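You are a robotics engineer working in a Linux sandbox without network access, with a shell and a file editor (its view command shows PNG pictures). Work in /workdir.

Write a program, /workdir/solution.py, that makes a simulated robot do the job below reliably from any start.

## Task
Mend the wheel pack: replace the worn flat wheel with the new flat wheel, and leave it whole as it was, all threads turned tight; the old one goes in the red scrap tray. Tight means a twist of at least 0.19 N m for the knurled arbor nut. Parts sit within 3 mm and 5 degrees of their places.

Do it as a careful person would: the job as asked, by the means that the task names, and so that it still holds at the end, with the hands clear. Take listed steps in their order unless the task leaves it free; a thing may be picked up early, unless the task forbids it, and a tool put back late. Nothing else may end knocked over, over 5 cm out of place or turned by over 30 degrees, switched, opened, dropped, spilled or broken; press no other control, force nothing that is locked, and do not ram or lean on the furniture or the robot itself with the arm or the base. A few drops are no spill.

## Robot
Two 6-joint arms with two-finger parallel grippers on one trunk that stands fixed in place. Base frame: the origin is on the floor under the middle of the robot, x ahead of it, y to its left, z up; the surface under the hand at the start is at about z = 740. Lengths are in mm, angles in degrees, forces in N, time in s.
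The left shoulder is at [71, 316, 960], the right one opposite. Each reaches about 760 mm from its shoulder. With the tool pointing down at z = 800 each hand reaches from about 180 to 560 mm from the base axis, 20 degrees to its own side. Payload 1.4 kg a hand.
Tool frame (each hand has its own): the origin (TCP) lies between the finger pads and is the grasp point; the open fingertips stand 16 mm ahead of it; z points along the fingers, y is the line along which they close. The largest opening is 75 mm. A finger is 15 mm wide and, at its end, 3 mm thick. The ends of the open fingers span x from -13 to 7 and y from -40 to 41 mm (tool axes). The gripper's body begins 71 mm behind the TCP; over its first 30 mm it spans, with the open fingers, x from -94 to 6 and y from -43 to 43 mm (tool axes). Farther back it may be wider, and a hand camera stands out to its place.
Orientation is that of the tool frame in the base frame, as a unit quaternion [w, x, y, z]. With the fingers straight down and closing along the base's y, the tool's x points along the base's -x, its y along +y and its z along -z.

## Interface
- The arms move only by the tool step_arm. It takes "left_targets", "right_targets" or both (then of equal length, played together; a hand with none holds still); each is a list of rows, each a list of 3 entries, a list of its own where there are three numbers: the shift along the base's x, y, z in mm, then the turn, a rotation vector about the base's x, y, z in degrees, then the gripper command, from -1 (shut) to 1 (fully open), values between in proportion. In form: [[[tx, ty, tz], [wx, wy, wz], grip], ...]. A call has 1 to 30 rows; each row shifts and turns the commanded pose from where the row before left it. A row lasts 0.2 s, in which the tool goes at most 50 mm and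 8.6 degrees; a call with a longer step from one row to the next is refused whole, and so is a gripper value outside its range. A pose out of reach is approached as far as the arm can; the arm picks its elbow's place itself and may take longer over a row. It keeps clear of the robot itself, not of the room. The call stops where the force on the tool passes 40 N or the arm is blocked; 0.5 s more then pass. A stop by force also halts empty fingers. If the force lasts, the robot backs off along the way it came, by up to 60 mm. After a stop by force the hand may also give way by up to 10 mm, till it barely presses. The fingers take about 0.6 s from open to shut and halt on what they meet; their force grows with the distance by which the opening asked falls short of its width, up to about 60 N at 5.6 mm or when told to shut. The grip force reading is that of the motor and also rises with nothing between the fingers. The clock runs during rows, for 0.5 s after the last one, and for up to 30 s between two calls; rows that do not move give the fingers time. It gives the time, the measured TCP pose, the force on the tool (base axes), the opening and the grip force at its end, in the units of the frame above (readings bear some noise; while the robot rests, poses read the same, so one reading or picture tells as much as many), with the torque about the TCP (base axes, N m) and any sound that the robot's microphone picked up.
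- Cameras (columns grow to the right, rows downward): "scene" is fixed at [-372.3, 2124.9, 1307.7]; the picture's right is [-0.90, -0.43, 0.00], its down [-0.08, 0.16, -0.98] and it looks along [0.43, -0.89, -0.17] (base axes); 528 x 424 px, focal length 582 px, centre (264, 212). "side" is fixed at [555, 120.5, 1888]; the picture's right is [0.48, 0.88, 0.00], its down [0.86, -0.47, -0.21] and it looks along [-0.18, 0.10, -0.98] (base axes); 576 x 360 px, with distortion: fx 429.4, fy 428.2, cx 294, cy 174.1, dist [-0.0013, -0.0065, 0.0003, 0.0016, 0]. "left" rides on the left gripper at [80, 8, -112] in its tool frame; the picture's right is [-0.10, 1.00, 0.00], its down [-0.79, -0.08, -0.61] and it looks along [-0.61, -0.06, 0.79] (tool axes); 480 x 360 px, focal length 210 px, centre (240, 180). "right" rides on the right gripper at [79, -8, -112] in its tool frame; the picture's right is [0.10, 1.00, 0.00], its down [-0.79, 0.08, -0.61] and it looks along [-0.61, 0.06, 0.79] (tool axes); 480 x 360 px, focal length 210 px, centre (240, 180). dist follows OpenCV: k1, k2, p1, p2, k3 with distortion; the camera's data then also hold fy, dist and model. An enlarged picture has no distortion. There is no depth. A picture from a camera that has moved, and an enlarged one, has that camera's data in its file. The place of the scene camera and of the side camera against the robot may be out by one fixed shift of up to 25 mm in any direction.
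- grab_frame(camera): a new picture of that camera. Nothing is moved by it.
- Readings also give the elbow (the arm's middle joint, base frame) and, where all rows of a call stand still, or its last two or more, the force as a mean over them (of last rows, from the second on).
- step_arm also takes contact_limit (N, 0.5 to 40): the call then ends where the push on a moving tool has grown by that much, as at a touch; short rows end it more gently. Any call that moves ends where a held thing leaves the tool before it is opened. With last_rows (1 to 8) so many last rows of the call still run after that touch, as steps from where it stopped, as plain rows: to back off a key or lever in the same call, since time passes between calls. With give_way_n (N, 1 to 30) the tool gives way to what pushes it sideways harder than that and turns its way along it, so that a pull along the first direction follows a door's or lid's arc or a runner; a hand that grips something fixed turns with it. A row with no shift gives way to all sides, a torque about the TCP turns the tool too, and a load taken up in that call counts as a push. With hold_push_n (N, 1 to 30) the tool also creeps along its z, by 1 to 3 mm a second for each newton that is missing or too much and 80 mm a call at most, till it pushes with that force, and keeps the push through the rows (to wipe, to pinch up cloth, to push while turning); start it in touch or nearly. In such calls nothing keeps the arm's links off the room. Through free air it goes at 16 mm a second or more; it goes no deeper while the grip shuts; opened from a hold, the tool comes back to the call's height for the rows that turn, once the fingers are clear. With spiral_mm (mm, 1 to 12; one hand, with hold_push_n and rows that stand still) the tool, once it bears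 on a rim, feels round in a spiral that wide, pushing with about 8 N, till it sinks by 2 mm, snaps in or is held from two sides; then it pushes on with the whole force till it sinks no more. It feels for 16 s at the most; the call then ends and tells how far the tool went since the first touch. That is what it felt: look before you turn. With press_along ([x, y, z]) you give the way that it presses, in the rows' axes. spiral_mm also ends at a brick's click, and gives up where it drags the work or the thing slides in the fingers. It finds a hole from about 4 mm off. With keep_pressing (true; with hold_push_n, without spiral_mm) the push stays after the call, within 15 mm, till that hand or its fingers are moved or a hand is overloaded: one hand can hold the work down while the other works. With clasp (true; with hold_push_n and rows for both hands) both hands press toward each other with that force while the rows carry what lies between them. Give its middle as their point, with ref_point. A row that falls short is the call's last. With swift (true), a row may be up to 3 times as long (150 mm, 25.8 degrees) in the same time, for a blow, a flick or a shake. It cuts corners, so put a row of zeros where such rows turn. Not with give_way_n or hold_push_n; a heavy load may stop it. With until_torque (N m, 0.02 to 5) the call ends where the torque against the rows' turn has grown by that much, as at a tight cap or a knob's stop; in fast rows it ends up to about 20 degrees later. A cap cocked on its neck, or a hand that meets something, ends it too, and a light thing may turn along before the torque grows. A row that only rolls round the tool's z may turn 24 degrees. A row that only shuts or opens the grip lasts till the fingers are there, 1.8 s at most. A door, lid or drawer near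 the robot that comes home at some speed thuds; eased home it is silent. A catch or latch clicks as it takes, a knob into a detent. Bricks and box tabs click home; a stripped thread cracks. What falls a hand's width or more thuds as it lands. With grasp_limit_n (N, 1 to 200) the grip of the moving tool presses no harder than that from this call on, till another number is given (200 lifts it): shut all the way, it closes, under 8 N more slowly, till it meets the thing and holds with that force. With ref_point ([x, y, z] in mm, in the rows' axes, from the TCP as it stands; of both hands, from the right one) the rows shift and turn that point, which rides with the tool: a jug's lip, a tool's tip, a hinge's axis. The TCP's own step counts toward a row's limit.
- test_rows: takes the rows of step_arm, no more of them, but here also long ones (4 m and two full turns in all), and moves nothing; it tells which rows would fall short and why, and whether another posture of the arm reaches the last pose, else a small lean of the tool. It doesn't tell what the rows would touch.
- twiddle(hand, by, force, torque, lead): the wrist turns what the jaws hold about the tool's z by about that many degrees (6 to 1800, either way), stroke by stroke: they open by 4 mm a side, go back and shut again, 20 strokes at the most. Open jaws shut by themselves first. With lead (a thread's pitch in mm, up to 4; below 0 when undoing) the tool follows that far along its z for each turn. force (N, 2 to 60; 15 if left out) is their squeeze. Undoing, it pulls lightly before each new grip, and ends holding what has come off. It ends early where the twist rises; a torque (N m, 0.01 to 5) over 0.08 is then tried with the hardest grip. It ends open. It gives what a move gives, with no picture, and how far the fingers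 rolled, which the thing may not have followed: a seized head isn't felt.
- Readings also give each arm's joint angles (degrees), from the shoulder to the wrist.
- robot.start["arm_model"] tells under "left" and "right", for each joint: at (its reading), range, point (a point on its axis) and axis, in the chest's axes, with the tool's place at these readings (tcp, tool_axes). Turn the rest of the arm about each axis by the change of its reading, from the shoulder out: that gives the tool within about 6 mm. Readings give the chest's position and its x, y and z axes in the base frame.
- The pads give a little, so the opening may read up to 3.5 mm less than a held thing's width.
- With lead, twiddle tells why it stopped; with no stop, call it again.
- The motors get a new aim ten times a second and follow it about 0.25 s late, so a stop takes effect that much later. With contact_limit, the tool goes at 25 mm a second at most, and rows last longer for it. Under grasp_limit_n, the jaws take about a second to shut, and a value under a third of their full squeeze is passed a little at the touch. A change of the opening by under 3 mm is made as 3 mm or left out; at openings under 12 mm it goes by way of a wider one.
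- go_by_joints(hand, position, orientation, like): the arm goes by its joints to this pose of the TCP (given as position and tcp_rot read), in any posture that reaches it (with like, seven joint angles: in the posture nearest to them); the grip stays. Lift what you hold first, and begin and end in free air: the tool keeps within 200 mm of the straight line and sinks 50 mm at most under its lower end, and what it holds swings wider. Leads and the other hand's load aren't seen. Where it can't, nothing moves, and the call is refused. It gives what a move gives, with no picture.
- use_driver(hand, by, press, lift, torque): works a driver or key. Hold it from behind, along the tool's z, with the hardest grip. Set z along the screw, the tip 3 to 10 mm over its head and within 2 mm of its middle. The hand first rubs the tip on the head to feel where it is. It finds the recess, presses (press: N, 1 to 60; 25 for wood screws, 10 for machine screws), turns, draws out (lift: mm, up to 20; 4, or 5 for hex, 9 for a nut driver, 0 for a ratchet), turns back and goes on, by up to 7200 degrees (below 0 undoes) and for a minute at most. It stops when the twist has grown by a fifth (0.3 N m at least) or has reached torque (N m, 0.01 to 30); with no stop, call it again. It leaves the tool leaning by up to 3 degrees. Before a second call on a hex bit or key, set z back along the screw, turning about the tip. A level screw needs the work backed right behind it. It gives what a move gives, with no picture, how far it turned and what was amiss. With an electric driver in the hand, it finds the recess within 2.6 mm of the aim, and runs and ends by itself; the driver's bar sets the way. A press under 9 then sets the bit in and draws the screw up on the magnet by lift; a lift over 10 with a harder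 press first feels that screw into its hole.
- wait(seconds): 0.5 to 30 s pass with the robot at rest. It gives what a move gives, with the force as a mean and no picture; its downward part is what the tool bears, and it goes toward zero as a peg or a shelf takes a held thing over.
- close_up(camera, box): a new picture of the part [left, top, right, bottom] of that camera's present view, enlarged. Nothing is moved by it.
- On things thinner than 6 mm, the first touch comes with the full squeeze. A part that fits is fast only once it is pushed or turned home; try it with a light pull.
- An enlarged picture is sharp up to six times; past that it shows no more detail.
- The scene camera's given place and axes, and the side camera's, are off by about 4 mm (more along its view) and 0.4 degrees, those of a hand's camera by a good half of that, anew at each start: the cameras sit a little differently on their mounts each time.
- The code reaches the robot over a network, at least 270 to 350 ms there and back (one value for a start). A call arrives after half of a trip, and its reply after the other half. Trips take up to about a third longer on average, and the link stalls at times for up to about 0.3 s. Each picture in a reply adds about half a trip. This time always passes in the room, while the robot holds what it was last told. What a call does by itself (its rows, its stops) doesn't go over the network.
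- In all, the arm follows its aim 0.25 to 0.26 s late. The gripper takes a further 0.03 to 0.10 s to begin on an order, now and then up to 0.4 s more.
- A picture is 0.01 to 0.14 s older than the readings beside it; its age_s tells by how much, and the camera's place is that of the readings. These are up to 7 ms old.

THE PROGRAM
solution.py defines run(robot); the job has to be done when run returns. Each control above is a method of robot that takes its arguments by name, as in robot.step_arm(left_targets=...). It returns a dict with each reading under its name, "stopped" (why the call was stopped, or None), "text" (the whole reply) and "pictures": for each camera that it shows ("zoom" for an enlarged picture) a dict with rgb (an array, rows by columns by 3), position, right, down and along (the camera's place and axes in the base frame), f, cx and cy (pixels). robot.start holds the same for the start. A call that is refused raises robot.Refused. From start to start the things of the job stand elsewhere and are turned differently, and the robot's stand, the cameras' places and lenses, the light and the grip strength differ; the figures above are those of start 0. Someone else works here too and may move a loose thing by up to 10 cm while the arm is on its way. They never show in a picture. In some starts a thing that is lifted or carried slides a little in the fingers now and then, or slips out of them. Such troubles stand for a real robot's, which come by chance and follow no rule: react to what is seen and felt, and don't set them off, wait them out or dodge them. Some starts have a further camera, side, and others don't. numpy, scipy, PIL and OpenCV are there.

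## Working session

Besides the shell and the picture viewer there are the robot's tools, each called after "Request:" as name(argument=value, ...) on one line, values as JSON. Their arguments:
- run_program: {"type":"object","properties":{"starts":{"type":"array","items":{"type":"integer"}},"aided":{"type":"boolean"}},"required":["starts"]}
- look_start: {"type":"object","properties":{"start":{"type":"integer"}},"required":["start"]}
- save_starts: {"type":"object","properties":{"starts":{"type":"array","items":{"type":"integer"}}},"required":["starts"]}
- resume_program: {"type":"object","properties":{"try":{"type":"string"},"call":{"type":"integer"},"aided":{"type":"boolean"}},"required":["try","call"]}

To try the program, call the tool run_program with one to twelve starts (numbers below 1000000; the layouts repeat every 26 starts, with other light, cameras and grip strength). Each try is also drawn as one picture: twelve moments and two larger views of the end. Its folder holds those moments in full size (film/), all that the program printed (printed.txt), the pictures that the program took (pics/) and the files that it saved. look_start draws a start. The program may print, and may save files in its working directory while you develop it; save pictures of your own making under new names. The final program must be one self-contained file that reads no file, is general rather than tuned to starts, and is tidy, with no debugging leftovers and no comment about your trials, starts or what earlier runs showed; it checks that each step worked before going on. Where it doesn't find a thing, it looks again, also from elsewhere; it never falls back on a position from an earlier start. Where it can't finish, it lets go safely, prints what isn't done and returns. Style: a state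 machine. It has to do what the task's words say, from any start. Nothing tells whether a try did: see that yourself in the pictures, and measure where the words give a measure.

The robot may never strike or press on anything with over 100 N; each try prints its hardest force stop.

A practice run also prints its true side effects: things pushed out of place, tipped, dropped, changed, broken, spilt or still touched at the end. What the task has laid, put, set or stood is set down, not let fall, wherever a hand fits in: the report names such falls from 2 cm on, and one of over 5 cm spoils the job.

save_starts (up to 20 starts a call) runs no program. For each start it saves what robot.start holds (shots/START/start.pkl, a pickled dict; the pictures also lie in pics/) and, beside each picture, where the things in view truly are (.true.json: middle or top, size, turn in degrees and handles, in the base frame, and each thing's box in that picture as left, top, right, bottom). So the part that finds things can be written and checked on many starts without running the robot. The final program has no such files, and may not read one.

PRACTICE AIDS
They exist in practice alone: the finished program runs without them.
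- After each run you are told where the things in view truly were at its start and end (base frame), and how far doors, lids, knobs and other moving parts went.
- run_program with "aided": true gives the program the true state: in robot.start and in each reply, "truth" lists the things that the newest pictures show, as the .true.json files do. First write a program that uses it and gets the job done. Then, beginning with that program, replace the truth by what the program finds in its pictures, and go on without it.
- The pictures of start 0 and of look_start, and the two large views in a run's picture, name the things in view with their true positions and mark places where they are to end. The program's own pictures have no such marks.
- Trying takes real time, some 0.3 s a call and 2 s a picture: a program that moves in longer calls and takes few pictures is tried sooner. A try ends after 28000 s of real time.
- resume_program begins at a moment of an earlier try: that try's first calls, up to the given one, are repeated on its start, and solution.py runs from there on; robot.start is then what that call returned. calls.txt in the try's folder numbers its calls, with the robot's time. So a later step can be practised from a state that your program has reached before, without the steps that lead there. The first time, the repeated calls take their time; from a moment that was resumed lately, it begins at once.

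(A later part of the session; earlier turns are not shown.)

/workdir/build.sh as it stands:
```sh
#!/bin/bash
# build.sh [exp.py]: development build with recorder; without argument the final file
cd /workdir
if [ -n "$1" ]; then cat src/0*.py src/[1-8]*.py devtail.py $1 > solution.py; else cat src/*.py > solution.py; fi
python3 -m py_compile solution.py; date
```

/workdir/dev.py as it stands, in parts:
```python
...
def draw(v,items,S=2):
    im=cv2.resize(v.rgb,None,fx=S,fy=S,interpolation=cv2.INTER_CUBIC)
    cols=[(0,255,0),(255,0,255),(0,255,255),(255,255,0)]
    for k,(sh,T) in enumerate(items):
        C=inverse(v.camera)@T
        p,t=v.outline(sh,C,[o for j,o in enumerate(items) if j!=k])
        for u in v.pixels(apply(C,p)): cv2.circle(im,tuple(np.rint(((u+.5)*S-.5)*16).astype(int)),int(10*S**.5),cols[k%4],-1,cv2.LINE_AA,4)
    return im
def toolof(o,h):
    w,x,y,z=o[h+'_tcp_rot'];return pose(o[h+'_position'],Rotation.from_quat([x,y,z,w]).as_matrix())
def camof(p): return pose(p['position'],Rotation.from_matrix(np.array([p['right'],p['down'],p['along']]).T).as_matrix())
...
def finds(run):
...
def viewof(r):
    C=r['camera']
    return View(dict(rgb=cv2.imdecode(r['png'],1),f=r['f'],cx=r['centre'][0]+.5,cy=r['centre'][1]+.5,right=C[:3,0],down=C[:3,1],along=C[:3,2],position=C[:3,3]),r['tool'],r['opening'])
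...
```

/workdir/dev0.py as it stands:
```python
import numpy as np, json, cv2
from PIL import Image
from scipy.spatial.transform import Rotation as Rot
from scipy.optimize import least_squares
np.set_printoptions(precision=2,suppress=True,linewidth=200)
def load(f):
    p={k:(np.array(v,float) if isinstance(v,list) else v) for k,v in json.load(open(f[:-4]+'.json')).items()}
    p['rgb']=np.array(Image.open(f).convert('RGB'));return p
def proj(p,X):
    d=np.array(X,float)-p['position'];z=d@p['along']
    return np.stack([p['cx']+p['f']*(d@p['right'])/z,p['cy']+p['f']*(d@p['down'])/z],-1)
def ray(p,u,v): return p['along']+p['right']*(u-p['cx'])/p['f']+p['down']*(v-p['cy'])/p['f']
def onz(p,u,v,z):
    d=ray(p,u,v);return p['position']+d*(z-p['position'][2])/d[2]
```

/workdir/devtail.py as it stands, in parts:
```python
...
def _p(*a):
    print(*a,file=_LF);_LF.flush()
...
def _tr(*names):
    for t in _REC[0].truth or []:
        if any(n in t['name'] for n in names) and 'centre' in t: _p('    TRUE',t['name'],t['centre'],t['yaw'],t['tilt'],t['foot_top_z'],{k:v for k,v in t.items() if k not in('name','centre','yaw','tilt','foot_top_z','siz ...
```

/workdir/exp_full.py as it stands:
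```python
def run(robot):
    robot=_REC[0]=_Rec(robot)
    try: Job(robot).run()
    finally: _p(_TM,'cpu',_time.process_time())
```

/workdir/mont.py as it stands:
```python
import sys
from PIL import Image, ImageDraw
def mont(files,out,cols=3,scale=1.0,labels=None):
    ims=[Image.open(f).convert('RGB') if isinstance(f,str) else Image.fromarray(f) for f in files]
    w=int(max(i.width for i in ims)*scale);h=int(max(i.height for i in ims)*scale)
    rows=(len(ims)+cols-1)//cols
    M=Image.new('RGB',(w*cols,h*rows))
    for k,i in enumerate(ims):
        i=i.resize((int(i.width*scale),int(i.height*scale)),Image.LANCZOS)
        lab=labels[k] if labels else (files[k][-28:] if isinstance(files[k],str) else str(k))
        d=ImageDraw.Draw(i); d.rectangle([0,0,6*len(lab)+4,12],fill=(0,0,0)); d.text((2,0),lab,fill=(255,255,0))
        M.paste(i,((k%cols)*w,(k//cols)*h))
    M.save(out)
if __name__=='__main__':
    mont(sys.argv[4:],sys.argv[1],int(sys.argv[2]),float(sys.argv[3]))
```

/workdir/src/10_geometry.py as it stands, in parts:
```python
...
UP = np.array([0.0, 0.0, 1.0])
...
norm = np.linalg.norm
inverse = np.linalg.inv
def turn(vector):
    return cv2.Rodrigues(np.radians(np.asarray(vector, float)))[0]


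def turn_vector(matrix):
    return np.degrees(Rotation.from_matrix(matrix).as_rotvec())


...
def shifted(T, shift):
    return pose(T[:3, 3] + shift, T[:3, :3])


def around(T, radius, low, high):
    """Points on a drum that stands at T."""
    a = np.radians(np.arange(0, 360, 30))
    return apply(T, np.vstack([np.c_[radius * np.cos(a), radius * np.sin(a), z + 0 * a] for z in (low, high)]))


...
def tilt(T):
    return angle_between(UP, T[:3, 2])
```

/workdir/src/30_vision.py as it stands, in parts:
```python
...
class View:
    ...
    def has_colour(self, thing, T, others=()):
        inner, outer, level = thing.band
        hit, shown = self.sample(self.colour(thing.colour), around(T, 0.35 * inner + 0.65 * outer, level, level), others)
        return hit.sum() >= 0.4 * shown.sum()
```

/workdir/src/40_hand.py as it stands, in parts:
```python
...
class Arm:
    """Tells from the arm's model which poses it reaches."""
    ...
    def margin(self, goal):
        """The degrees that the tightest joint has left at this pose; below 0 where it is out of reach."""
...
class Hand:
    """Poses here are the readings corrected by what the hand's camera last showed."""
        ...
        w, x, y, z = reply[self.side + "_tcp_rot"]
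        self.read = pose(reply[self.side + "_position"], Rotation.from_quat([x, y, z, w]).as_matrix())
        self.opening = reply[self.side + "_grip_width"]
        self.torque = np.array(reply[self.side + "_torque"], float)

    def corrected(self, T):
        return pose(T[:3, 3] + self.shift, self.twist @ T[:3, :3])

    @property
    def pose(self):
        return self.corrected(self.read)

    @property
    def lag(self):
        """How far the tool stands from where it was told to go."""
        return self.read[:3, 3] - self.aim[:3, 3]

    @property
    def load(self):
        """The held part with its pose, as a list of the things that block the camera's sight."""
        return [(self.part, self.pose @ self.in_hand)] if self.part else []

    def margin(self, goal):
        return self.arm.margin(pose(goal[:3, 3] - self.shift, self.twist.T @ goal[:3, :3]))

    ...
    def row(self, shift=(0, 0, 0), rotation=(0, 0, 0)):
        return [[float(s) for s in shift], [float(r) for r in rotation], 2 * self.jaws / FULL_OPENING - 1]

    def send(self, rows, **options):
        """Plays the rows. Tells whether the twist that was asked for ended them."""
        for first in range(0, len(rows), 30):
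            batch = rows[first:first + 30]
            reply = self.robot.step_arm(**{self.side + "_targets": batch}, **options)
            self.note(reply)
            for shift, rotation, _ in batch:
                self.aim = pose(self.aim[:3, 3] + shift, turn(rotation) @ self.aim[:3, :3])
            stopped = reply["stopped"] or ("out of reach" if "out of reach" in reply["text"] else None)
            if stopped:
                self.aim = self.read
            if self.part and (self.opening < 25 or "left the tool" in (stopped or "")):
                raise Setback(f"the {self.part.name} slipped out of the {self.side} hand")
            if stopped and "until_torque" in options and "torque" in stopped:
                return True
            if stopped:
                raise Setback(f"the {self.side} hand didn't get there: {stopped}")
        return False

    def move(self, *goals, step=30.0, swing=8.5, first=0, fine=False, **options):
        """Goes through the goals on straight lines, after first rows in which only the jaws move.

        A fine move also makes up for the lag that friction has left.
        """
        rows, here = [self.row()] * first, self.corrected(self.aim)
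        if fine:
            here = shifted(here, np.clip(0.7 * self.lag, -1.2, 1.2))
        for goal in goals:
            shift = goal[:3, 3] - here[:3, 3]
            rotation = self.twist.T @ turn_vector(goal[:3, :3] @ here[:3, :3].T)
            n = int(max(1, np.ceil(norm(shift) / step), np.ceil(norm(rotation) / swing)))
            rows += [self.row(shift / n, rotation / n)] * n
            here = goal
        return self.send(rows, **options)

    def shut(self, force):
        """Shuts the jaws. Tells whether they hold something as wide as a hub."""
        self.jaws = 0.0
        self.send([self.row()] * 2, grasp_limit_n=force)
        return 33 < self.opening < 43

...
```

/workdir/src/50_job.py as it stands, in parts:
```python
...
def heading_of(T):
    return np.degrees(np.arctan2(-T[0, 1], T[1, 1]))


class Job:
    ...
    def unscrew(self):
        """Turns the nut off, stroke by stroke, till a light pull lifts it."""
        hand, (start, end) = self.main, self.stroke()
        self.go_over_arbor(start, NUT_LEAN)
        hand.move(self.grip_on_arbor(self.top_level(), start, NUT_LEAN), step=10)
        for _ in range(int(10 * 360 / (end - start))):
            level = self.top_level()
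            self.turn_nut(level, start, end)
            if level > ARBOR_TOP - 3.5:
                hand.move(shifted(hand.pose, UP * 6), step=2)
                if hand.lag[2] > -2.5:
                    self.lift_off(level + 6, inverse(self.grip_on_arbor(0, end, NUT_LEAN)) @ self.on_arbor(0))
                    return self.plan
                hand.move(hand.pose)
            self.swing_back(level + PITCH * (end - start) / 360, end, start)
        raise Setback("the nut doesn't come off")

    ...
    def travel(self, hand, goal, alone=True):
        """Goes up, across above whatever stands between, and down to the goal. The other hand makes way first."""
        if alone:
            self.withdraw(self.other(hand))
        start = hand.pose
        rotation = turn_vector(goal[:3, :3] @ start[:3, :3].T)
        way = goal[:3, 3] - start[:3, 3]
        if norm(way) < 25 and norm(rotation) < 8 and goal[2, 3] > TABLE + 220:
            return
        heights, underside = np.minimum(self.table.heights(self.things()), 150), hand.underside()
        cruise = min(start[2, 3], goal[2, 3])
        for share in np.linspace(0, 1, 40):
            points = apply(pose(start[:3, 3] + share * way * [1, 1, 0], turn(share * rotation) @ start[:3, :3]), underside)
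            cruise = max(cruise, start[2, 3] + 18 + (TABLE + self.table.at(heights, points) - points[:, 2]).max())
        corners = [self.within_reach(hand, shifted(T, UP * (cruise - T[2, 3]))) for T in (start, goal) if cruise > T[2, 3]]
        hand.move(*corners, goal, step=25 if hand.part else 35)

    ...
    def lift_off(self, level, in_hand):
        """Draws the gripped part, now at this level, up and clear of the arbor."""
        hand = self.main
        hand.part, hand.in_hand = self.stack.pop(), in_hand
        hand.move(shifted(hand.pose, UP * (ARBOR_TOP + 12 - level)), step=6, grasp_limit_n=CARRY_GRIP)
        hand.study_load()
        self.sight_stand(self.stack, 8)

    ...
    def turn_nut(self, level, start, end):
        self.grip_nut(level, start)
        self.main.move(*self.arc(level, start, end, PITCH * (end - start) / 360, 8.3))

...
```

```bash
cd /workdir && python3 - <<'EOF'
p='src/40_hand.py';s=open(p).read()
a=s.index("        rows, here = [self.row()] * first");b=s.index("    def shut(")
s=s[:a]+'''        rows, here = [self.row()] * first, self.aim
        if fine:
            here = shifted(here, np.clip(0.7 * self.lag, -1.2, 1.2))
        for goal in map(self.uncorrected, goals):
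            shift, rotation = way_between(here, goal)
            for left in range(int(max(1, np.ceil(norm(shift) / step), np.ceil(norm(rotation) / swing))), 0, -1):
                shift, rotation = np.round(np.array(way_between(here, goal)) / left, 1)
                rows.append(self.row(shift, rotation))
                here = stepped(here, shift, rotation)
        return self.send(rows, **options)

'''+s[b:]
s=s.replace("self.aim = pose(self.aim[:3, 3] + shift, turn(rotation) @ self.aim[:3, :3])","self.aim = stepped(self.aim, shift, rotation)")
s=s.replace("swing=8.5","swing=8.3")
s=s.replace('''    @property
    def pose(self):''','''    def uncorrected(self, T):
        return pose(T[:3, 3] - self.shift, self.twist.T @ T[:3, :3])

    @property
    def pose(self):''')
s=s.replace("self.arm.margin(pose(goal[:3, 3] - self.shift, self.twist.T @ goal[:3, :3]))","self.arm.margin(self.uncorrected(goal))")
open(p,'w').write(s)
p='src/10_geometry.py';s=open(p).read()
s=s.replace('''def around(''','''def stepped(T, shift, rotation):
    return pose(T[:3, 3] + shift, turn(rotation) @ T[:3, :3])


def way_between(a, b):
    """The shift and the turn that lead from pose a to pose b."""
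    return b[:3, 3] - a[:3, 3], turn_vector(b[:3, :3] @ a[:3, :3].T)


def around(''')
open(p,'w').write(s)
p='src/50_job.py';s=open(p).read()
s=s.replace('''                hand.move(shifted(hand.pose, UP * 6), step=2)
                if hand.lag[2] > -2.5:''','''                gripped = hand.pose
                hand.move(shifted(gripped, UP * 7), step=2)
                if hand.pose[2, 3] - gripped[2, 3] > 4:''')
s=s.replace('''                hand.move(hand.pose)
            self.swing_back''','''                hand.move(gripped)
            self.swing_back''')
s=s.replace('''        rotation = turn_vector(goal[:3, :3] @ start[:3, :3].T)
        way = goal[:3, 3] - start[:3, 3]
''','''        way, rotation = way_between(start, goal)
''')
s=s.replace("pose(start[:3, 3] + share * way * [1, 1, 0], turn(share * rotation) @ start[:3, :3])","stepped(start, share * way * [1, 1, 0], share * rotation)")
s=s.replace("/ 360, 8.3))","/ 360, 8.2))")
open(p,'w').write(s)
p='devtail.py';s=open(p).read()
s+='''_tl0=Job.top_level
def _tl(self):
    v=_tl0(self);_p('    level',round(float(v),1));_tr(self.stack[-1].name);return v
Job.top_level=_tl
_send0=Hand.send
def _send(self,rows,**k):
    try: return _send0(self,rows,**k)
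    finally: _p('      lag',self.lag,turn_vector(self.read[:3,:3]@self.aim[:3,:3].T))
Hand.send=_send
_sl0=Hand.study_load
def _sl(self):
    _sl0(self);_tr(self.part.name)
Hand.study_load=_sl
'''
open(p,'w').write(s)
EOF
./build.sh exp_full.py
```

```text
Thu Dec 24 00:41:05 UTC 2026
```

Request:
run_program(starts=[1,8,3,18], aided=true)

```text
start 1: the program ran to its end; ended at 380 s after 218 calls; force stops 0; side effects: none; picture: runs/010_start1/film.png
truly, at the start (base frame, mm): new flat wheel middle [678.0, -112.0, 750.0], turned -5.0 degrees; bevel wheel middle [553.0, 315.0, 814.0], turned -90.0 degrees; thick spacer middle [553.0, 315.0, 828.0], turned -90.0 degrees; dish wheel middle [553.0, 315.0, 841.0], turned -90.0 degrees; knurled arbor nut middle [553.0, 315.0, 857.0], turned -90.0 degrees; worn flat wheel middle [553.0, 315.0, 794.0], turned -90.0 degrees; red scrap tray top [513.0, -255.0, 744.0], turned -90.0 degrees; red scrap tray middle [513.0, -255.0, 751.0], turned -90.0 degrees; desk code reader middle [503.0, 55.0, 769.0], turned -80.0 degrees
truly, at the end (base frame, mm): thin spacer middle [553.0, 315.0, 780.0], turned -90.0 degrees; new flat wheel middle [678.0, -112.0, 750.0], turned -5.0 degrees; bevel wheel middle [405.0, 216.0, 749.0], turned -105.0 degrees; thick spacer middle [408.0, 343.0, 745.0], turned -85.0 degrees; dish wheel middle [534.0, 501.0, 748.0], turned -69.0 degrees; knurled arbor nut middle [439.0, 436.0, 748.0], turned -85.0 degrees; worn flat wheel middle [514.0, -261.0, 754.0], turned -166.0 degrees; red scrap tray top [513.0, -255.0, 744.0], turned -90.0 degrees; red scrap tray middle [513.0, -255.0, 751.0], turned -90.0 degrees; desk code reader middle [503.0, 55.0, 769.0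], turned -80.0 degrees
scrap: the worn wheel doesn't show in the tray

start 8: the program ran to its end; ended at 794 s after 519 calls; force stops 0; side effects: none; picture: runs/010_start8/film.png
truly, at the start (base frame, mm): new flat wheel middle [398.0, -139.0, 750.0], turned 9.0 degrees; bevel wheel middle [553.0, 215.0, 814.0], turned -90.0 degrees; thick spacer middle [553.0, 215.0, 828.0], turned -90.0 degrees; dish wheel middle [553.0, 215.0, 841.0], turned -90.0 degrees; knurled arbor nut middle [553.0, 215.0, 857.0], turned -90.0 degrees; worn flat wheel middle [553.0, 215.0, 794.0], turned -90.0 degrees; red scrap tray top [564.0, -223.0, 744.0], turned -10.0 degrees; desk code reader middle [503.0, -45.0, 769.0], turned -80.0 degrees
truly, at the end (base frame, mm): new flat wheel middle [553.0, 215.0, 794.0], turned 52.0 degrees; bevel wheel middle [553.0, 215.0, 814.0], turned -89.0 degrees; thick spacer middle [553.0, 215.0, 828.0], turned -89.0 degrees; dish wheel middle [553.0, 215.0, 841.0], turned -89.0 degrees; knurled arbor nut middle [553.0, 215.0, 858.0], turned 174.0 degrees; worn flat wheel middle [565.0, -227.0, 754.0], turned -152.0 degrees; red scrap tray top [564.0, -223.0, 744.0], turned -10.0 degrees; wheel pack leaflet middle [793.0, 142.0, 873.0], turned -93.0 degrees; desk code reader middle [503.0, -45.0, 769.0], turned -80.0 degrees; red scrap tray middle [564.0, -223.0, 751.0], turned -10.0 degrees

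start 3: the program ran to its end; ended at 211 s after 87 calls; force stops 0; side effects: none; picture: runs/010_start3/film.png
truly, at the start (base frame, mm): new flat wheel middle [579.0, 95.0, 750.0], turned 120.0 degrees; bevel wheel middle [553.0, 215.0, 814.0], turned -90.0 degrees; thick spacer middle [553.0, 215.0, 828.0], turned -90.0 degrees; dish wheel middle [553.0, 215.0, 841.0], turned -90.0 degrees; knurled arbor nut middle [553.0, 215.0, 857.0], turned -90.0 degrees; worn flat wheel middle [553.0, 215.0, 794.0], turned -90.0 degrees; red scrap tray top [521.0, -277.0, 744.0], turned -21.0 degrees; desk code reader middle [503.0, -45.0, 769.0], turned -80.0 degrees; red scrap tray middle [521.0, -277.0, 751.0], turned -21.0 degrees
truly, at the end (base frame, mm): new flat wheel middle [579.0, 95.0, 750.0], turned 120.0 degrees; bevel wheel middle [553.0, 215.0, 814.0], turned -90.0 degrees; dish wheel middle [553.0, 215.0, 841.0], turned -90.0 degrees; knurled arbor nut middle [440.0, 397.0, 748.0], turned -27.0 degrees; worn flat wheel middle [553.0, 215.0, 794.0], turned -90.0 degrees; red scrap tray top [521.0, -277.0, 744.0], turned -21.0 degrees; red scrap tray middle [521.0, -277.0, 751.0], turned -21.0 degrees; desk code reader middle [503.0, -45.0, 769.0], turned -80.0 degrees
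set_down: the knurled arbor nut slipped out of the left hand

start 18: the program ran to its end; ended at 378 s after 205 calls; force stops 0; side effects: none; picture: runs/010_start18/film.png
truly, at the start (base frame, mm): new flat wheel middle [317.0, 12.0, 750.0], turned -157.0 degrees; bevel wheel middle [453.0, 415.0, 814.0], turned -90.0 degrees; thick spacer middle [453.0, 415.0, 828.0], turned -90.0 degrees; dish wheel middle [453.0, 415.0, 841.0], turned -90.0 degrees; knurled arbor nut middle [453.0, 415.0, 857.0], turned -90.0 degrees; worn flat wheel middle [453.0, 415.0, 794.0], turned -90.0 degrees; red scrap tray top [413.0, -155.0, 744.0], turned -90.0 degrees; red scrap tray middle [413.0, -155.0, 751.0], turned -90.0 degrees
truly, at the end (base frame, mm): thin spacer middle [453.0, 415.0, 780.0], turned -90.0 degrees; new flat wheel middle [317.0, 12.0, 750.0], turned -157.0 degrees; bevel wheel middle [533.0, 170.0, 749.0], turned -121.0 degrees; thick spacer middle [566.0, 298.0, 745.0], turned -106.0 degrees; dish wheel middle [437.0, 251.0, 748.0], turned -114.0 degrees; knurled arbor nut middle [485.0, 571.0, 748.0], turned -65.0 degrees; worn flat wheel middle [414.0, -157.0, 754.0], turned -158.0 degrees; red scrap tray top [414.0, -155.0, 744.0], turned -90.0 degrees; red scrap tray middle [414.0, -155.0, 751.0], turned -90.0 degrees; desk code reader middle [403.0, 155.0, 769.0], turned -80.0 degrees
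scrap: the worn wheel doesn't show in the tray
```

```bash
cd /workdir && cat > lg.sh <<'EOF'
#!/bin/bash
# lg.sh run from to : compact log between call numbers
python3 - "$@" <<'PY'
import sys,re
run,a,b=sys.argv[1],int(sys.argv[2]),int(sys.argv[3]);n=0;out=''
for l in open(f'/workdir/runs/{run}/log.txt'):
    m=re.match(r'\s*[#@](\d+)',l)
    if m:n=int(m[1])
    if a<=n<=b:
        l=re.sub(r'\s+',' ',l).replace('[ ','[').replace(' ]',']').replace(',','').replace(' step ',' ').replace('knurled arbor ','').replace(' wheel','').replace("'",'').replace('grasp_limit_n','g').replace('[0. 0. 0.]','0').strip()
        out+=(' ' if l.startswith(('lag','level','TRUE')) else '\n')+l
print(out)
PY
EOF
chmod +x lg.sh; ./lg.sh 010_start3 72 90; ./lg.sh 010_start1 205 220; ./lg.sh 010_start18 200 220
```

```text
@72 find pack span 8 s=0.75 at [557.59 229.24 740.] d [0.03 -0.59 -0.] rot [0.14 -0.04 -0.12] level 117.0 TRUE nut [553.0 215.0 865.0] 8.0 0 [857.0 873.0]
#73 t176 l n1 [0. -1. 0.] [0.2 -0.1 -0.1] -> [557.1 212.8 885.4] F [-6.4 1.4 -1.0] T [0.04 -0.04 0.03] w 62.4 0.1 lag [0.8 0.7 0.8] [-0.03 -0.32 0.27]
#74 t179 l n2 0 0 {g: 30.0} -> [556.7 211.9 884.1] F [7.7 -1.4 1.3] T [0.07 0.38 -0.01] w 37.1 30.8 lag [0.4 -0.2 -0.5] [-0.17 -0.19 -0.17]
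#75 t185 l n24 [-0.5 -3.5 0.8] [-17.2 2.7 189.2] -> [558.6 208.1 884.8] F [-10.4 2.4 0.9] T [-0.05 -0.15 -0.08] w 37.1 30.8 lag [2.8 -0.5 -0.6] [-0.12 -0.64 -0.25]
#76 t187 l n4 [2.8 -0.5 6.4] [-0.1 -0.6 -0.2] -> [559.5 208.2 886.3] F [-9.4 2.0 -7.4] T [-0.09 -0.37 -0.01] w 37.1 30.6 lag [0.9 0.1 -5.5] [0.06 0.2 -0.01]
#77 t188 l n1 [0. 0. -7.] 0 -> [559.9 207.9 885.3] F [9.4 -2.1 3.3] T [0.0 0.2 0.01] w 37.1 30.6 lag [1.3 -0.2 0.5] [0.04 -0.3 0.09]
#78 t192 l n15 [-2.3 4. 0.6] [17.4 -2.1 -189.] {swift: True} -> [556.2 213.0 886.3] F [9.9 -1.1 0.9] T [0.06 0.03 0.04] w 62.1 0.0 lag [-0.1 0.9 0.9] [0.12 -0.37 0.12]
@79 find pack span 8 s=0.75 at [559.06 229.88 741.7] d [1.5 0.05 1.7] rot [-0.1 -0.27 0.13] level 117.8 TRUE nut [553.0 215.0 866.0] -163.0 0 [858.0 874.0]
#80 t194 l n1 [0.8 0.3 1.7] [-0.1 -0.2 0.1] -> [557.3 212.5 888.0] F [-8.5 1.8 -2.5] T [0.04 -0.04 0.08] w 62.1 0.1 lag [0.2 0.1 0.9] [0.21 -0.18 -0.07]
#81 t196 l n2 0 0 {g: 30.0} -> [556.9 211.5 885.8] F [-8.8 1.8 -0.3] T [-0.07 -0.32 -0.03] w 37.1 31.0 lag [-0.2 -0.9 -1.3] [0.02 0.25 -0.13]
#82 t202 l n24 [-0.5 -3.6 0.8] [-18.1 3. 189.2] -> [559.3 208.4 887.7] F [2.2 1.5 -0.4] T [-0.07 -0.09 -0.04] w 37.1 30.6 lag [2.7 -0.4 -0.2] [0.36 -0.7 -0.03]
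#83 t204 l n4 [2.7 -0.4 6.8] [0.4 -0.7 0.] -> [560.7 208.3 894.6] F [-11.3 2.7 -3.4] T [0.0 -0.1 0.0] w 37.1 30.9 lag [1.4 -0.1 -0.1] [-0.04 -0. -0.03]
#84 t205 l n2 [1.4 -0.1 7.1] 0 {g: 50.0} -> [571.7 205.9 903.6] F [-1.0 1.0 -2.1] T [-0.04 -0.48 0.01] w 37.1 51.8 lag [11. -2.4 1.8] [-0.42 -2.6 -0.12]
@85 find nut span 5 s=0.79 at [573.65 225.82 874.74] d [-0.03 -1.08 0.36] rot [0.28 -0.26 0.02] TRUE nut [565.0 212.0 881.0] 27.0 3 [872.0 891.0]
@86 find pack span 8 s=0.79 at [562.46 229.54 741.11] d [4.9 -0.29 1.11] rot [0.28 -0.59 -0.07]
== set_down (call 86 cpu 17) [worn flat bevel thick spacer dish] [nut]
#87 t211 l n15 [-118.8 195.2 -81.7] [8.5 -0.7 -68.4] -> [444.2 403.7 822.5] F [-0.3 0.5 2.7] T [-0.02 0.07 0.05] w 0.0 39.2 stopped in row 15 (left hand): the held thing left the tool; the commanded pose is now the measured one [heard: thud stopped in row 15 (left hand): the held thing left the tool; the commanded pose is now the measured one] lag 0 0
!! set_down Setback(the nut slipped out of the left hand)
== recover (call 87 cpu 17) [worn flat bevel thick spacer dish] [nut]
{step_arm: array([58.  188.42]) close_up: array([21.  22.05]) grab_frame: array([8.  13.03])} cpu 16.679941765

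@205 find worn flat span 5 s=0.81 at [416.17 -8.31 762.64] d [0.2 0.04 0.07] rot [-0.19 -0.04 -1.13] TRUE worn flat [419.0 -20.0 772.0] -134.0 1 [761.0 784.0]
== scrap (call 205 cpu 28) [] [worn flat]
#206 t367 r n12 [61.8 -256.4 45.1] [1.5 1.7 -32.7] -> [477.2 -267.9 843.0] F [-7.7 -0.8 -2.8] T [0.01 -0.08 -0.03] w 39.0 48.0 lag [-1.9 -2.8 -0.8] [-0.31 0.31 -0.08]
@207 find worn flat span 5 s=0.81 at [480.01 -267.84 809.2] d [-0.07 -0.01 0.04] rot [-0.04 0.08 -0.19] TRUE worn flat [478.0 -268.0 821.0] -167.0 3 [808.0 834.0]
@208 find red scrap tray span 25 s=0.61 at [523.97 -258.55 736.48] d [-3. 2.54 -3.52] rot [-0.77 0.33 0.46]
@208 find red scrap tray span 8 s=0.61 at [523.93 -258.56 736.5] d [-0.04 -0.01 0.02] rot [-0.13 0.05 -0.02]
#209 t370 r n2 [42.5 7.8 -28.] [-0.8 0.3 0.] -> [519.7 -259.0 813.5] F [-8.1 -1.9 -1.9] T [-0.01 -0.09 0.01] w 39.0 48.7 lag [-1.9 -1.7 -2.3] [-0. -0.02 0.06]
@210 find red scrap tray span 10 s=0.93 at [518.52 -255.25 740.54] d [-6.07 1.77 0.54] rot [-0.58 -0.85 -0.48]
@210 find red scrap tray span 8 s=0.93 at [518.52 -255.25 740.54] d [-0. 0. 0.] rot [-0. -0. -0.]
#211 t372 r n3 [-7.1 2.5 -26.4] [-0.6 -0.8 -0.1] -> [512.4 -255.3 787.5] F [5.9 -0.4 -3.1] T [0.06 0.08 -0.02] w 39.0 48.1 lag [-2.1 -0.5 -1.9] [-0.07 0.66 0.03]
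#212 t374 r n5 [0. 0. -16.] 0 -> [511.8 -255.8 776.2] F [-0.2 0.1 4.7] T [-0.21 -0.02 -0.06] w 39.0 48.6 lag [-2.7 -1. 2.8] [-0.3 0.66 -0.02]
#213 t375 r n2 [0. 0. -5.] 0 -> [511.6 -256.7 774.0] F [-2.9 0.2 14.1] T [-0.41 0.11 -0.08] w 39.0 49.0 lag [-2.9 -1.9 5.6] [-0.85 0.86 -0.23]
#214 t376 r n1 [-2.9 -1.9 4.6] [-0.8 0.9 -0.2] -> [511.9 -256.8 775.6] F [4.9 0.5 4.2] T [-0.11 0.17 0.03] w 39.0 48.4 lag [0.3 -0.1 2.6] [-0.15 -0.4 -0.05]
#215 t377 r n2 0 0 -> [512.6 -255.8 775.5] F [-4.5 0.5 5.0] T [-0.14 -0.01 -0.05] w 56.0 0.0 lag [1. 0.9 2.5] [0.08 -0.39 -0.01]
#216 t379 r n3 [1. 0.9 32.5] [0.1 -0.4 0.] -> [511.7 -255.9 804.2] F [6.8 0.0 -1.8] T [-0.09 0.08 -0.03] w 56.0 0.1 lag [-0.9 -0.1 -1.3] [0.09 0.01 0.01]
@217 find worn flat span 15 s=0.69 at [516.02 -261.34 746.09] d [1.38 -4.33 1.88] rot [0.14 -0.91 0.02]
@217 find worn flat span 8 s=0.69 at [516.13 -261.36 745.99] d [0.11 -0.02 -0.1] rot [-0.06 -0.06 0.]
@218 find red scrap tray span 10 s=0.78 at [516.31 -256.03 741.24] d [-1.2 -1.47 1.24] rot [-1.01 -0.41 -0.2]
@218 find red scrap tray span 8 s=0.73 at [520.24 -256.31 740.55] d [3.93 -0.28 -0.69] rot [-0.25 1.51 -0.43]
!! scrap Setback("the worn doesnt show in the tray")
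== recover (call 218 cpu 29) [] []
{step_arm: array([140.  328.91]) close_up: array([65.  58.59]) grab_frame: array([13.  18.07])} cpu 29.094948354

#200 t373 r n2 [0. 0. -5.] 0 -> [408.9 -156.5 770.9] F [-7.0 -2.9 20.9] T [-0.23 -0.1 -0.03] w 39.1 51.8 lag [-2.4 -1.9 6.2] [-0.49 0.71 0.1]
#201 t374 r n1 [-2.4 -1.9 5.2] [-0.5 0.7 0.1] -> [409.1 -156.8 772.2] F [1.7 1.1 7.0] T [-0.26 0.15 -0.02] w 39.1 52.2 lag [0.2 -0.3 2.3] [0.05 -0.21 -0.02]
#202 t376 r n2 0 0 -> [409.0 -155.3 772.4] F [1.3 1.3 5.1] T [-0.22 0.03 -0.03] w 56.1 0.2 lag [0.1 1.2 2.5] [0.42 -0.25 -0.08]
#203 t377 r n3 [0.1 1.2 32.5] [0.4 -0.3 -0.1] -> [407.9 -155.4 800.5] F [0.1 0.5 -2.3] T [0.04 -0.03 0.02] w 56.1 0.1 lag [-1.1 -0.1 -1.9] [0.03 0.39 0.28]
@204 find worn flat span 15 s=0.61 at [412.68 -156.94 746.14] d [1.09 -1.05 1.67] rot [-0.24 -0.45 0.01]
@204 find worn flat span 8 s=0.61 at [412.67 -156.94 746.15] d [-0.01 -0. 0.01] rot [0.01 0. 0.]
@205 find red scrap tray span 10 s=0.80 at [415.22 -155.46 740.52] d [1.24 -1.96 0.52] rot [-0.4 0.73 0.05]
@205 find red scrap tray span 8 s=0.80 at [415.22 -155.46 740.52] d [-0. 0. 0.] rot [-0. 0. -0.]
!! scrap Setback("the worn doesnt show in the tray")
== recover (call 205 cpu 28) [] []
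{step_arm: array([129.  324.75]) close_up: array([63.  60.55]) grab_frame: array([13.  19.42])} cpu 27.924427715
```

```bash
cd /workdir && cat > sf.py <<'EOF'
# sf.py cols scale run:n[:name] ... : draws the last fit of these calls
from dev import *
ims=[];C={}
for a in sys.argv[3:]:
    run,ns,*nm=a.split(':')
    if run not in C: C[run]=finds(run)
    for n in ns.split(','):
        r=[r for r in C[run] if r['n']==int(n) and (not nm or nm[0] in r['name'])][-1];v=viewof(r)
        im=draw(v,[(r['shape'],r['T'])]+[o for o in r['k']['others'] if not o[0].by_outline],float(sys.argv[2]))
        cv2.putText(im,f"{run[4:]}:{n} {r['s']:.2f}",(25,14),0,.5,(255,255,0),1);ims.append(im)
mont(ims,'v/a.png',int(sys.argv[1]))
EOF
python3 sf.py 3 0.9 010_start1:208,210,217 010_start18:204,205 010_start3:85; cat > t.py <<'EOF'
from dev import *
for run,ns in (('010_start1',(217,218)),('010_start18',(204,205))):
    for r in finds(run):
        if r['n'] in ns: print(r['name'],viewof(r).has_colour(r['shape'],r['T'],r['k']['others']))
d=pickle.load(open('shots/3/start.pkl','rb'))
A=Arm(d['arm_model']['left'],pose(d['chest position'],np.array(d['chest axes'],float).T))
print(A.limits)
for r in finds('010_start3'):
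    if r['n']==85: print(r['tool'],heading_of(r['tool']),tilt(r['tool']))
j=load('runs/010_start3/pics/085_zoom.png');M=inverse(toolof(d,'left'))@camof(d['pictures']['left']);T=camof(j)@inverse(M);print(T,A.margin(T))
T2=stepped(T,[-11,2.4,-1.8],[.4,2.6,.1]);print(A.margin(T2),A.margin(shifted(T2,-7*UP)),A.margin(shifted(T2,-14*UP)))
EOF
python3 t.py
```

```text
worn flat wheel True
worn flat wheel True
red scrap tray True
red scrap tray False
worn flat wheel True
worn flat wheel True
red scrap tray False
red scrap tray False
[[-148.  173.]
 [ -88.  118.]
 [   0.    0.]
 [   2.  175.]
 [ -88.   88.]
 [   2.  178.]
 [-118.  118.]]
[[ -0.04  -1.     0.07 572.53]
 [ -0.97   0.05   0.24 225.08]
 [ -0.24  -0.06  -0.97 892.78]
 [  0.     0.     0.     1.  ]] 86.853822620913 165.4403580691374Traceback (most recent call last):
  File "/workdir/t.py", line 10, in <module>
    j=load('runs/010_start3/pics/085_zoom.png');M=inverse(toolof(d,'left'))@camof(d['pictures']['left']);T=camof(j)@inverse(M);print(T,A.margin(T))
  File "/workdir/dev0.py", line 7, in load
    p={k:(np.array(v,float) if isinstance(v,list) else v) for k,v in json.load(open(f[:-4]+'.json')).items()}
                                                                               ~~~~^^^^^^^^^^^^^^^^
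FileNotFoundError: [Errno 2] No such file or directory: 'runs/010_start3/pics/085_zoom.json'
```

View /workdir/v/a.png

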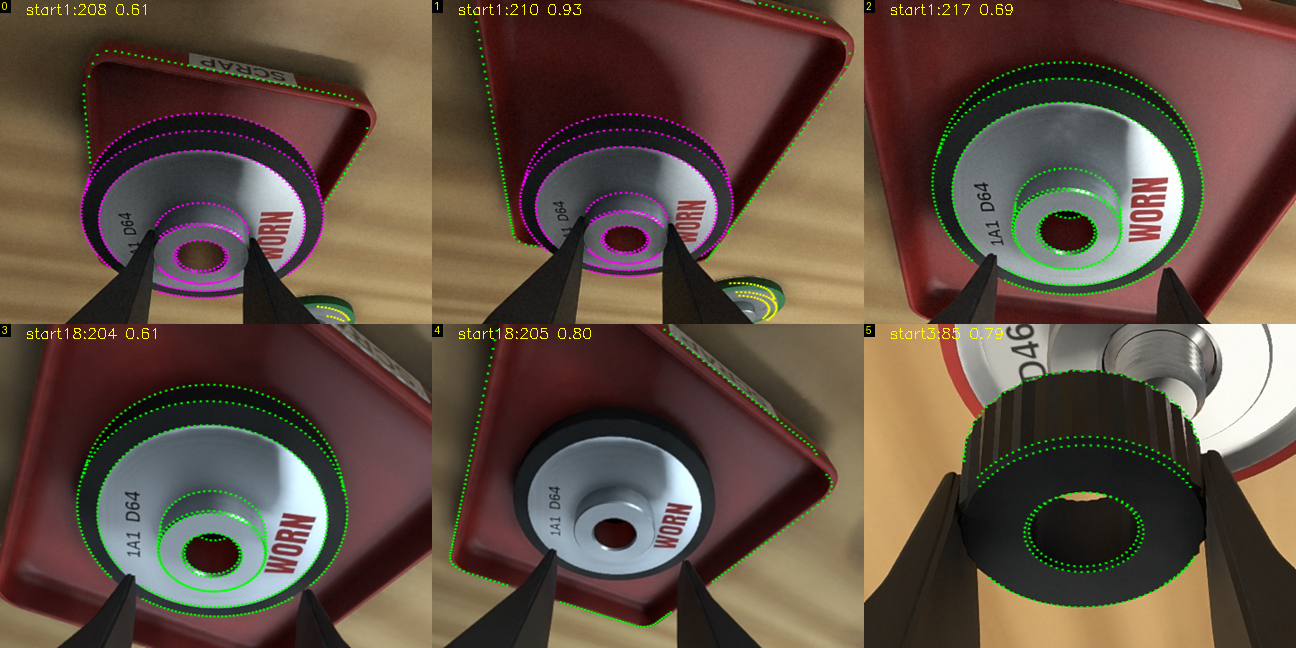

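```bash
cd /workdir && grep '^==' runs/010_start8/log.txt | cut -c1-50 | tr '\n' ' ' | sed 's/\[[^=]*//g'; ./lg.sh 010_start8 255 318 | cut -c1-230
```

```text
== survey (call 0, cpu 0) == unscrew (call 15, cpu 10) == set_down (call 114, cpu 18) == pull_off (call 124, cpu 19) == set_down (call 134, cpu 20) == pull_off (call 144, cpu 21) == set_down (call 160, cpu 23) == pull_off (call 170, cpu 24) == set_down (call 180, cpu 25) == pull_off (call 190, cpu 26) == set_down (call 200, cpu 27) == pick_up (call 210, cpu 27) == scrap (call 222, cpu 29) == pick_up (call 235, cpu 30) == slip_on (call 247, cpu 32) == pick_up (call 292, cpu 36) == slip_on (call 303, cpu 38) == pick_up (call 336, cpu 41) == slip_on (call 347, cpu 42) == pick_up (call 374, cpu 45) == slip_on (call 385, cpu 47) == pick_up (call 409, cpu 50) == slip_on (call 422, cpu 51) == start_thread (call 433, cpu 53) == screw_on (call 445, cpu 54) == tighten (call 519, cpu 60) 
@255 find pack span 6 s=0.74 at [555.19 218.17 739.92] d [-0.17 0.14 -0.08] rot [0.03 -0.01 0.02]
#256 t427 l n1 [-0.4 0.5 0.1] 0 -> [547.7 216.8 890.9] F [-3.0 1.2 -4.0] T [0.04 0.03 -0.03] w 39.4 49.5 lag [-3.2 0.5 -2.2] [0.16 0.82 -0.29]
@257 find new flat span 5 s=0.72 at [552.71 218. 862.22] d [-0.31 0.06 0.26] rot [0.06 0.01 1.89] TRUE new flat [550.0 215.0 873.0] 52.0 1 [861.0 884.0]
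@258 find pack span 6 s=0.75 at [555.41 218.02 740.07] d [0.05 -0.01 0.07] rot [0.02 -0.04 0.02]
#259 t429 l n1 [0.2 0.2 -0.2] [0. 0. 0.1] -> [548.5 217.2 891.3] F [4.9 -1.1 -1.0] T [0.02 0.03 -0.01] w 39.4 49.6 lag [-2.6 0.7 -1.6] [0. 0.72 -0.18]
@260 find new flat span 5 s=0.74 at [553.45 218.42 862.65] d [-0.14 0.04 0.09] rot [0.02 0.03 1.9] TRUE new flat [551.0 215.0 873.0] 52.0 1 [862.0 884.0]
@261 find pack span 6 s=0.74 at [555.4 218.58 740.23] d [0.04 0.56 0.23] rot [-0.06 -0.01 -0.1]
#262 t431 l n1 [0.1 0.6 0.1] [-0.1 -0.1 -0.1] -> [549.2 217.6 891.5] F [8.1 -1.3 -0.8] T [0.0 0.05 0.07] w 39.4 49.3 lag [-2. 0.5 -1.5] [0.08 0.83 0.03]
@263 find new flat span 5 s=0.70 at [554.35 218.08 862.47] d [0.21 -0.04 -0.15] rot [0.02 0.02 1.99] TRUE new flat [550.0 215.0 872.0] 52.0 1 [860.0 883.0]
@264 find pack span 6 s=0.75 at [556.32 217.99 741.53] d [0.96 -0.03 1.53] rot [-0.04 -0.04 0.07]
#265 t434 l n3 [-0.5 0.5 -12.5] 0 -> [548.6 217.9 878.3] F [2.4 -0.5 -0.6] T [0.01 0.07 -0.01] w 39.4 49.0 lag [-2.1 0.3 -2.2] [0.19 0.82 0.06]
@266 find new flat span 5 s=0.61 at [553.21 218.32 847.48] d [0.34 -0.07 -0.26] rot [-0.02 -0.05 0.29] TRUE new flat [551.0 216.0 861.0] 52.0 1 [849.0 872.0]
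@267 find pack span 6 s=0.75 at [554.17 217.87 737.77] d [-1.19 -0.15 -2.23] rot [0.14 0.13 -0.07]
#268 t436 l n1 [0. -0.6 -0.7] [0.1 0.2 0.] -> [548.6 218.2 878.2] F [-0.4 0.0 -1.0] T [0.01 0.06 0.03] w 39.4 49.7 lag [-2.1 1.2 -1.6] [-0.02 0.63 0.04]
@269 find new flat span 5 s=0.68 at [553.88 219.04 849.84] d [-0.27 0.04 0.23] rot [0.09 0.01 2.6] TRUE new flat [551.0 216.0 861.0] 52.0 1 [849.0 872.0]
@270 find pack span 6 s=0.77 at [555.3 218.09 740.01] d [-0.05 0.06 0.01] rot [-0.04 0.03 0.01]
#271 t438 l n1 [0.3 -0.5 -0.3] [-0.1 0. 0.] -> [548.8 217.6 877.9] F [0.1 -1.0 -1.8] T [0.02 0.05 0.01] w 39.4 49.5 lag [-2.2 1.1 -1.6] [0.1 0.62 -0.08]
@272 find new flat span 5 s=0.69 at [553.97 218.33 849.58] d [-0.1 0.03 0.05] rot [0.03 0.03 2.7] TRUE new flat [551.0 216.0 860.0] 52.0 1 [849.0 871.0]
@273 find pack span 6 s=0.77 at [555.55 217.47 740.32] d [0.19 -0.56 0.32] rot [-0.02 0.01 -0.13]
#274 t440 l n1 [0.3 -0.5 0.2] [0. 0. -0.2] -> [550.1 216.7 878.2] F [-5.1 0.8 -2.5] T [-0.01 -0.02 -0.03] w 39.4 49.1 lag [-1.2 0.7 -1.5] [0.1 0.62 0.12]
@275 find new flat span 5 s=0.66 at [555.23 217.91 849.42] d [0.17 -0.04 -0.14] rot [-0.01 -0.02 0.89] TRUE new flat [552.0 216.0 860.0] 52.0 1 [849.0 871.0]
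@276 find pack span 6 s=0.75 at [555.13 217.37 740.17] d [-0.23 -0.65 0.17] rot [0.03 0.08 0.01]
#277 t443 l n5 [-1.4 0.1 -13.5] [0.1 0.1 0.1] -> [550.1 215.8 864.5] F [-8.0 0.8 -1.8] T [-0.03 -0.08 -0.02] w 39.4 49.1 lag [0.2 -0.3 -1.7] [-0.15 0.06 0.01]
@278 find new flat span 5 s=0.72 at [555.33 217.69 835.73] d [-0.2 0.03 0.16] rot [0. -0.04 0.8] TRUE new flat [553.0 215.0 847.0] 52.0 0 [836.0 858.0]
@279 find pack span 6 s=0.76 at [555.13 217.68 739.65] d [-0.22 -0.35 -0.35] rot [0.09 0.01 -0.04]
#280 t446 l n8 [0. -0.6 -23.7] [0.1 0. -0.1] -> [550.2 215.7 842.2] F [1.0 -0.4 -0.3] T [-0.05 0.05 0.01] w 39.4 49.1 lag [0.3 0.2 -0.3] [-0.13 0.16 0.13]
@281 find new flat span 5 s=0.72 at [555.29 218.25 813.97] d [-0.3 0.11 0.19] rot [-0.02 0.09 2.04] TRUE new flat [553.0 215.0 825.0] 52.0 0 [814.0 836.0]
@282 find pack span 6 s=0.74 at [555.71 218.61 739.34] d [0.36 0.58 -0.66] rot [0.3 0.59 0.2]
#283 t450 l n8 [1.7 0. -22.3] [0.3 0.5 0.2] -> [550.5 215.4 819.6] F [-3.8 0.7 -2.0] T [-0.06 0.05 0.04] w 39.4 49.4 lag [-1.1 -0.1 -0.6] [-0.04 -0.01 -0.13]
@284 find new flat span 5 s=0.69 at [554.13 217.99 792.19] d [-0.18 0.04 0.2] rot [-0.03 -0.11 0.22] TRUE new flat [553.0 215.0 802.0] 52.0 1 [791.0 813.0]
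@285 find pack span 6 s=0.71 at [555.37 218.04 740.25] d [0.01 0.01 0.25] rot [0.1 0.32 0.09]
#286 t453 l n4 [0.6 -0.2 -11.5] [0.1 0.4 0.1] -> [551.0 215.0 811.1] F [-7.3 0.7 6.7] T [-0.04 -0.11 -0.05] w 39.4 49.0 lag [-1.2 -0.3 2.4] [-0.09 0.28 -0.24]
@287 find new flat span 5 s=0.68 at [554. 217.71 783.39] d [-0.01 0.01 -0.02] rot [-0.02 -0.04 0.2] TRUE new flat [553.0 215.0 795.0] 52.0 1 [783.0 806.0]
@288 find pack span 6 s=0.74 at [554.75 217.74 738.68] d [-0.61 -0.29 -1.32] rot [-0.03 -0.03 -0.03]
#289 t455 l n1 [-1.2 -0.3 2.4] [-0.1 0.3 -0.2] -> [551.1 215.1 811.9] F [-6.2 1.7 2.6] T [-0.03 0.01 -0.03] w 39.4 49.2 lag [0.1 0.1 0.8] [0.03 0.21 -0.05]
#290 t457 l n2 0 0 -> [551.2 215.2 812.4] F [-0.7 0.1 0.3] T [-0.02 0.02 0.01] w 56.2 0.2 lag [0.2 0.2 1.3] [0.03 0.21 -0.05]
#291 t458 l n2 [0.2 0.2 16.3] [0. 0.2 -0.1] -> [551.5 215.9 826.1] F [3.2 -0.6 -2.4] T [0.01 -0.05 -0.03] w 56.2 0.1 lag [0.3 0.7 -1.3] [0.02 0.13 0.16]
@292 find pack span 8 s=0.70 at [556.23 218.62 742.24] d [0.88 0.6 2.24] rot [-0.25 -1.05 -0.05] level 43.8 TRUE new flat [553.0 215.0 794.0] 52.0 0 [784.0 805.0]
== pick_up (call 292 cpu 36) [new flat] []
#293 t462 l n9 [-149.4 95. -26.5] [0.4 1.9 11.6] -> [400.4 309.7 801.1] F [0.4 0.6 1.8] T [0.06 0.07 0.01] w 56.2 0.0 lag [-1.4 -0.5 0.2] [-0.21 0.03 -0.06]
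@294 find bevel span 30 s=0.75 at [405.05 312.86 738.94] d [-1.42 -0.03 -1.06] rot [0.01 0.12 -0.02]
@294 find bevel span 8 s=0.75 at [405.05 312.86 738.94] d [-0. -0. 0.] rot [-0. 0. -0.01]
#295 t463 l n1 [-1.3 0. -18.1] [0. 0.1 0.] -> [400.2 310.9 782.9] F [1.9 -0.9 1.1] T [0.01 0.05 0.06] w 56.2 0.0 lag [-0.3 0.7 0.1] [-0.12 -0.07 0.07]
@296 find bevel span 8 s=0.80 at [405.25 314.14 739.84] d [0.07 1.29 -0.16] rot [0.08 -0.06 -0.09]
@296 find bevel span 8 s=0.80 at [405.25 314.14 739.84] d [-0. 0. 0.] rot [0. 0. -0.11]
#297 t466 l n3 [0. 1.2 -16.1] [0.1 0. 0.] -> [399.9 311.4 766.9] F [0.3 -0.5 1.4] T [0.04 0.06 0.02] w 56.2 0.0 lag [-0.6 -0. 0.2] [-0.22 0.05 0.06]
@298 find bevel span 6 s=0.79 at [405.02 314.45 739.76] d [-0.19 0.37 -0.24] rot [-0.01 0.08 0.03]
@298 find bevel span 6 s=0.79 at [405.02 314.45 739.76] d [-0. 0. 0.] rot [0. 0. 0.01]
#299 t467 l n1 [0.3 0.4 -2.4] [0. 0.1 0.] -> [400.4 311.8 764.0] F [1.6 -0.4 -1.3] T [0.04 -0.03 0.03] w 56.2 0.1 lag [-0.4 -0. -0.3] [0.01 0.07 0.1]
@300 find bevel span 6 s=0.79 at [405.28 314.27 740.08] d [0.23 -0.18 0.08] rot [0.08 -0.17 -0.02]
@300 find bevel span 6 s=0.79 at [405.29 314.27 740.07] d [0.01 0. -0.01] rot [0. -0. 0.44]
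#301 t470 l n2 0 0 {g: 50.0} -> [400.5 311.5 764.0] F [-0.4 -0.4 -0.4] T [0.05 0.0 -0.01] w 38.2 49.4 lag [-0.3 -0.3 -0.3] [0.01 0.07 0.1]
#302 t472 l n4 [-0.3 -0.3 24.7] [0. 0.1 0.1] -> [398.6 310.7 787.2] F [-0.3 -0.1 -3.8] T [-0.05 -0.03 0.0] w 38.2 49.1 lag [-1.9 -0.8 -1.8] [0.01 0.43 -0.13]
@303 find bevel span 5 s=0.75 at [403.12 313.3 763.2] d [0.12 -0.04 0.53] rot [-0.03 -0.26 0.01] TRUE bevel [400.0 311.0 771.0] -78.0 0 [762.0 781.0]
== slip_on (call 303 cpu 38) [new flat] [bevel]
#304 t476 l n14 [150.2 -95.5 110.] [0. -0.5 -11.6] -> [550.2 216.6 898.2] F [-5.8 1.7 -2.5] T [0.01 0.0 0.05] w 38.2 49.3 lag [-0.5 0.6 -0.8] [-0.02 0.44 0.34]
@305 find pack span 20 s=0.80 at [553.72 216.39 740.96] d [-1.63 -1.63 0.96] rot [-0.15 0.15 -0.11]
#306 t478 l n3 [-1.2 -1.2 -11.1] [-0.2 0.2 -0.1] -> [547.2 215.2 885.9] F [5.1 -0.9 -1.4] T [-0.01 0.06 -0.03] w 38.2 49.3 lag [-2.3 0.4 -2.] [0.23 0.47 0.21]
@307 find bevel span 5 s=0.76 at [552.92 218.55 860.94] d [0.03 -0.02 0.01] rot [-0.03 -0.04 0.06] TRUE bevel [550.0 215.0 869.0] -89.0 0 [860.0 879.0]
@308 find pack span 6 s=0.82 at [555.89 217.98 740.72] d [0.53 -0.05 0.72] rot [0.01 -0.21 -0.01]
#309 t480 l n1 [1.2 -0.4 1.9] [0.1 -0.2 0.] -> [548.7 215.6 887.8] F [-9.6 0.8 -2.2] T [0.02 -0.01 0.03] w 38.2 49.3 lag [-2. 1.2 -2.] [0.1 0.55 0.32]
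@310 find bevel span 5 s=0.76 at [554.38 219.02 862.12] d [0. 0. -0.01] rot [0. 0.02 -0.61] TRUE bevel [552.0 215.0 872.0] -89.0 0 [862.0 881.0]
@311 find pack span 6 s=0.81 at [554.96 218.74 739.49] d [-0.4 0.71 -0.51] rot [0.04 0.21 0.11]
#312 t482 l n1 [0.1 0.1 -0.4] [0. 0.2 0.1] -> [548.6 215.9 886.7] F [1.2 -0.1 -0.8] T [-0.02 0.07 0.05] w 38.2 49.4 lag [-2.2 1.4 -2.7] [0.09 0.23 0.22]
@313 find bevel span 5 s=0.76 at [554.28 218.68 861.55] d [-0.01 0. 0.02] rot [0. -0.01 0.31] TRUE bevel [552.0 215.0 871.0] -89.0 0 [861.0 880.0]
@314 find pack span 6 s=0.82 at [555.74 218.3 739.95] d [0.39 0.27 -0.05] rot [-0. -0.16 -0.02]
#315 t484 l n1 [0. 0.1 -0.1] [0. -0.2 0.] -> [548.6 215.9 886.7] F [0.7 0.4 -0.3] T [0.0 0.02 0.01] w 38.2 49.4 lag [-2.2 1.3 -2.6] [0.09 0.43 0.22]
@316 find bevel span 5 s=0.76 at [554.23 218.4 861.6] d [0. -0. -0.] rot [-0.02 -0.01 0.08] TRUE bevel [552.0 215.0 871.0] -89.0 0 [861.0 880.0]
@317 find pack span 6 s=0.82 at [555.41 218.07 740.06] d [0.05 0.04 0.06] rot [0.01 0. 0.03]
#318 t487 l n3 [-1.2 1. -14.2] 0 -> [548.2 216.6 874.6] F [4.3 0.0 -0.7] T [0.02 0.06 0.04] w 38.2 49.1 lag [-1.4 1. -0.5] [0.1 0.55 0.22]
```

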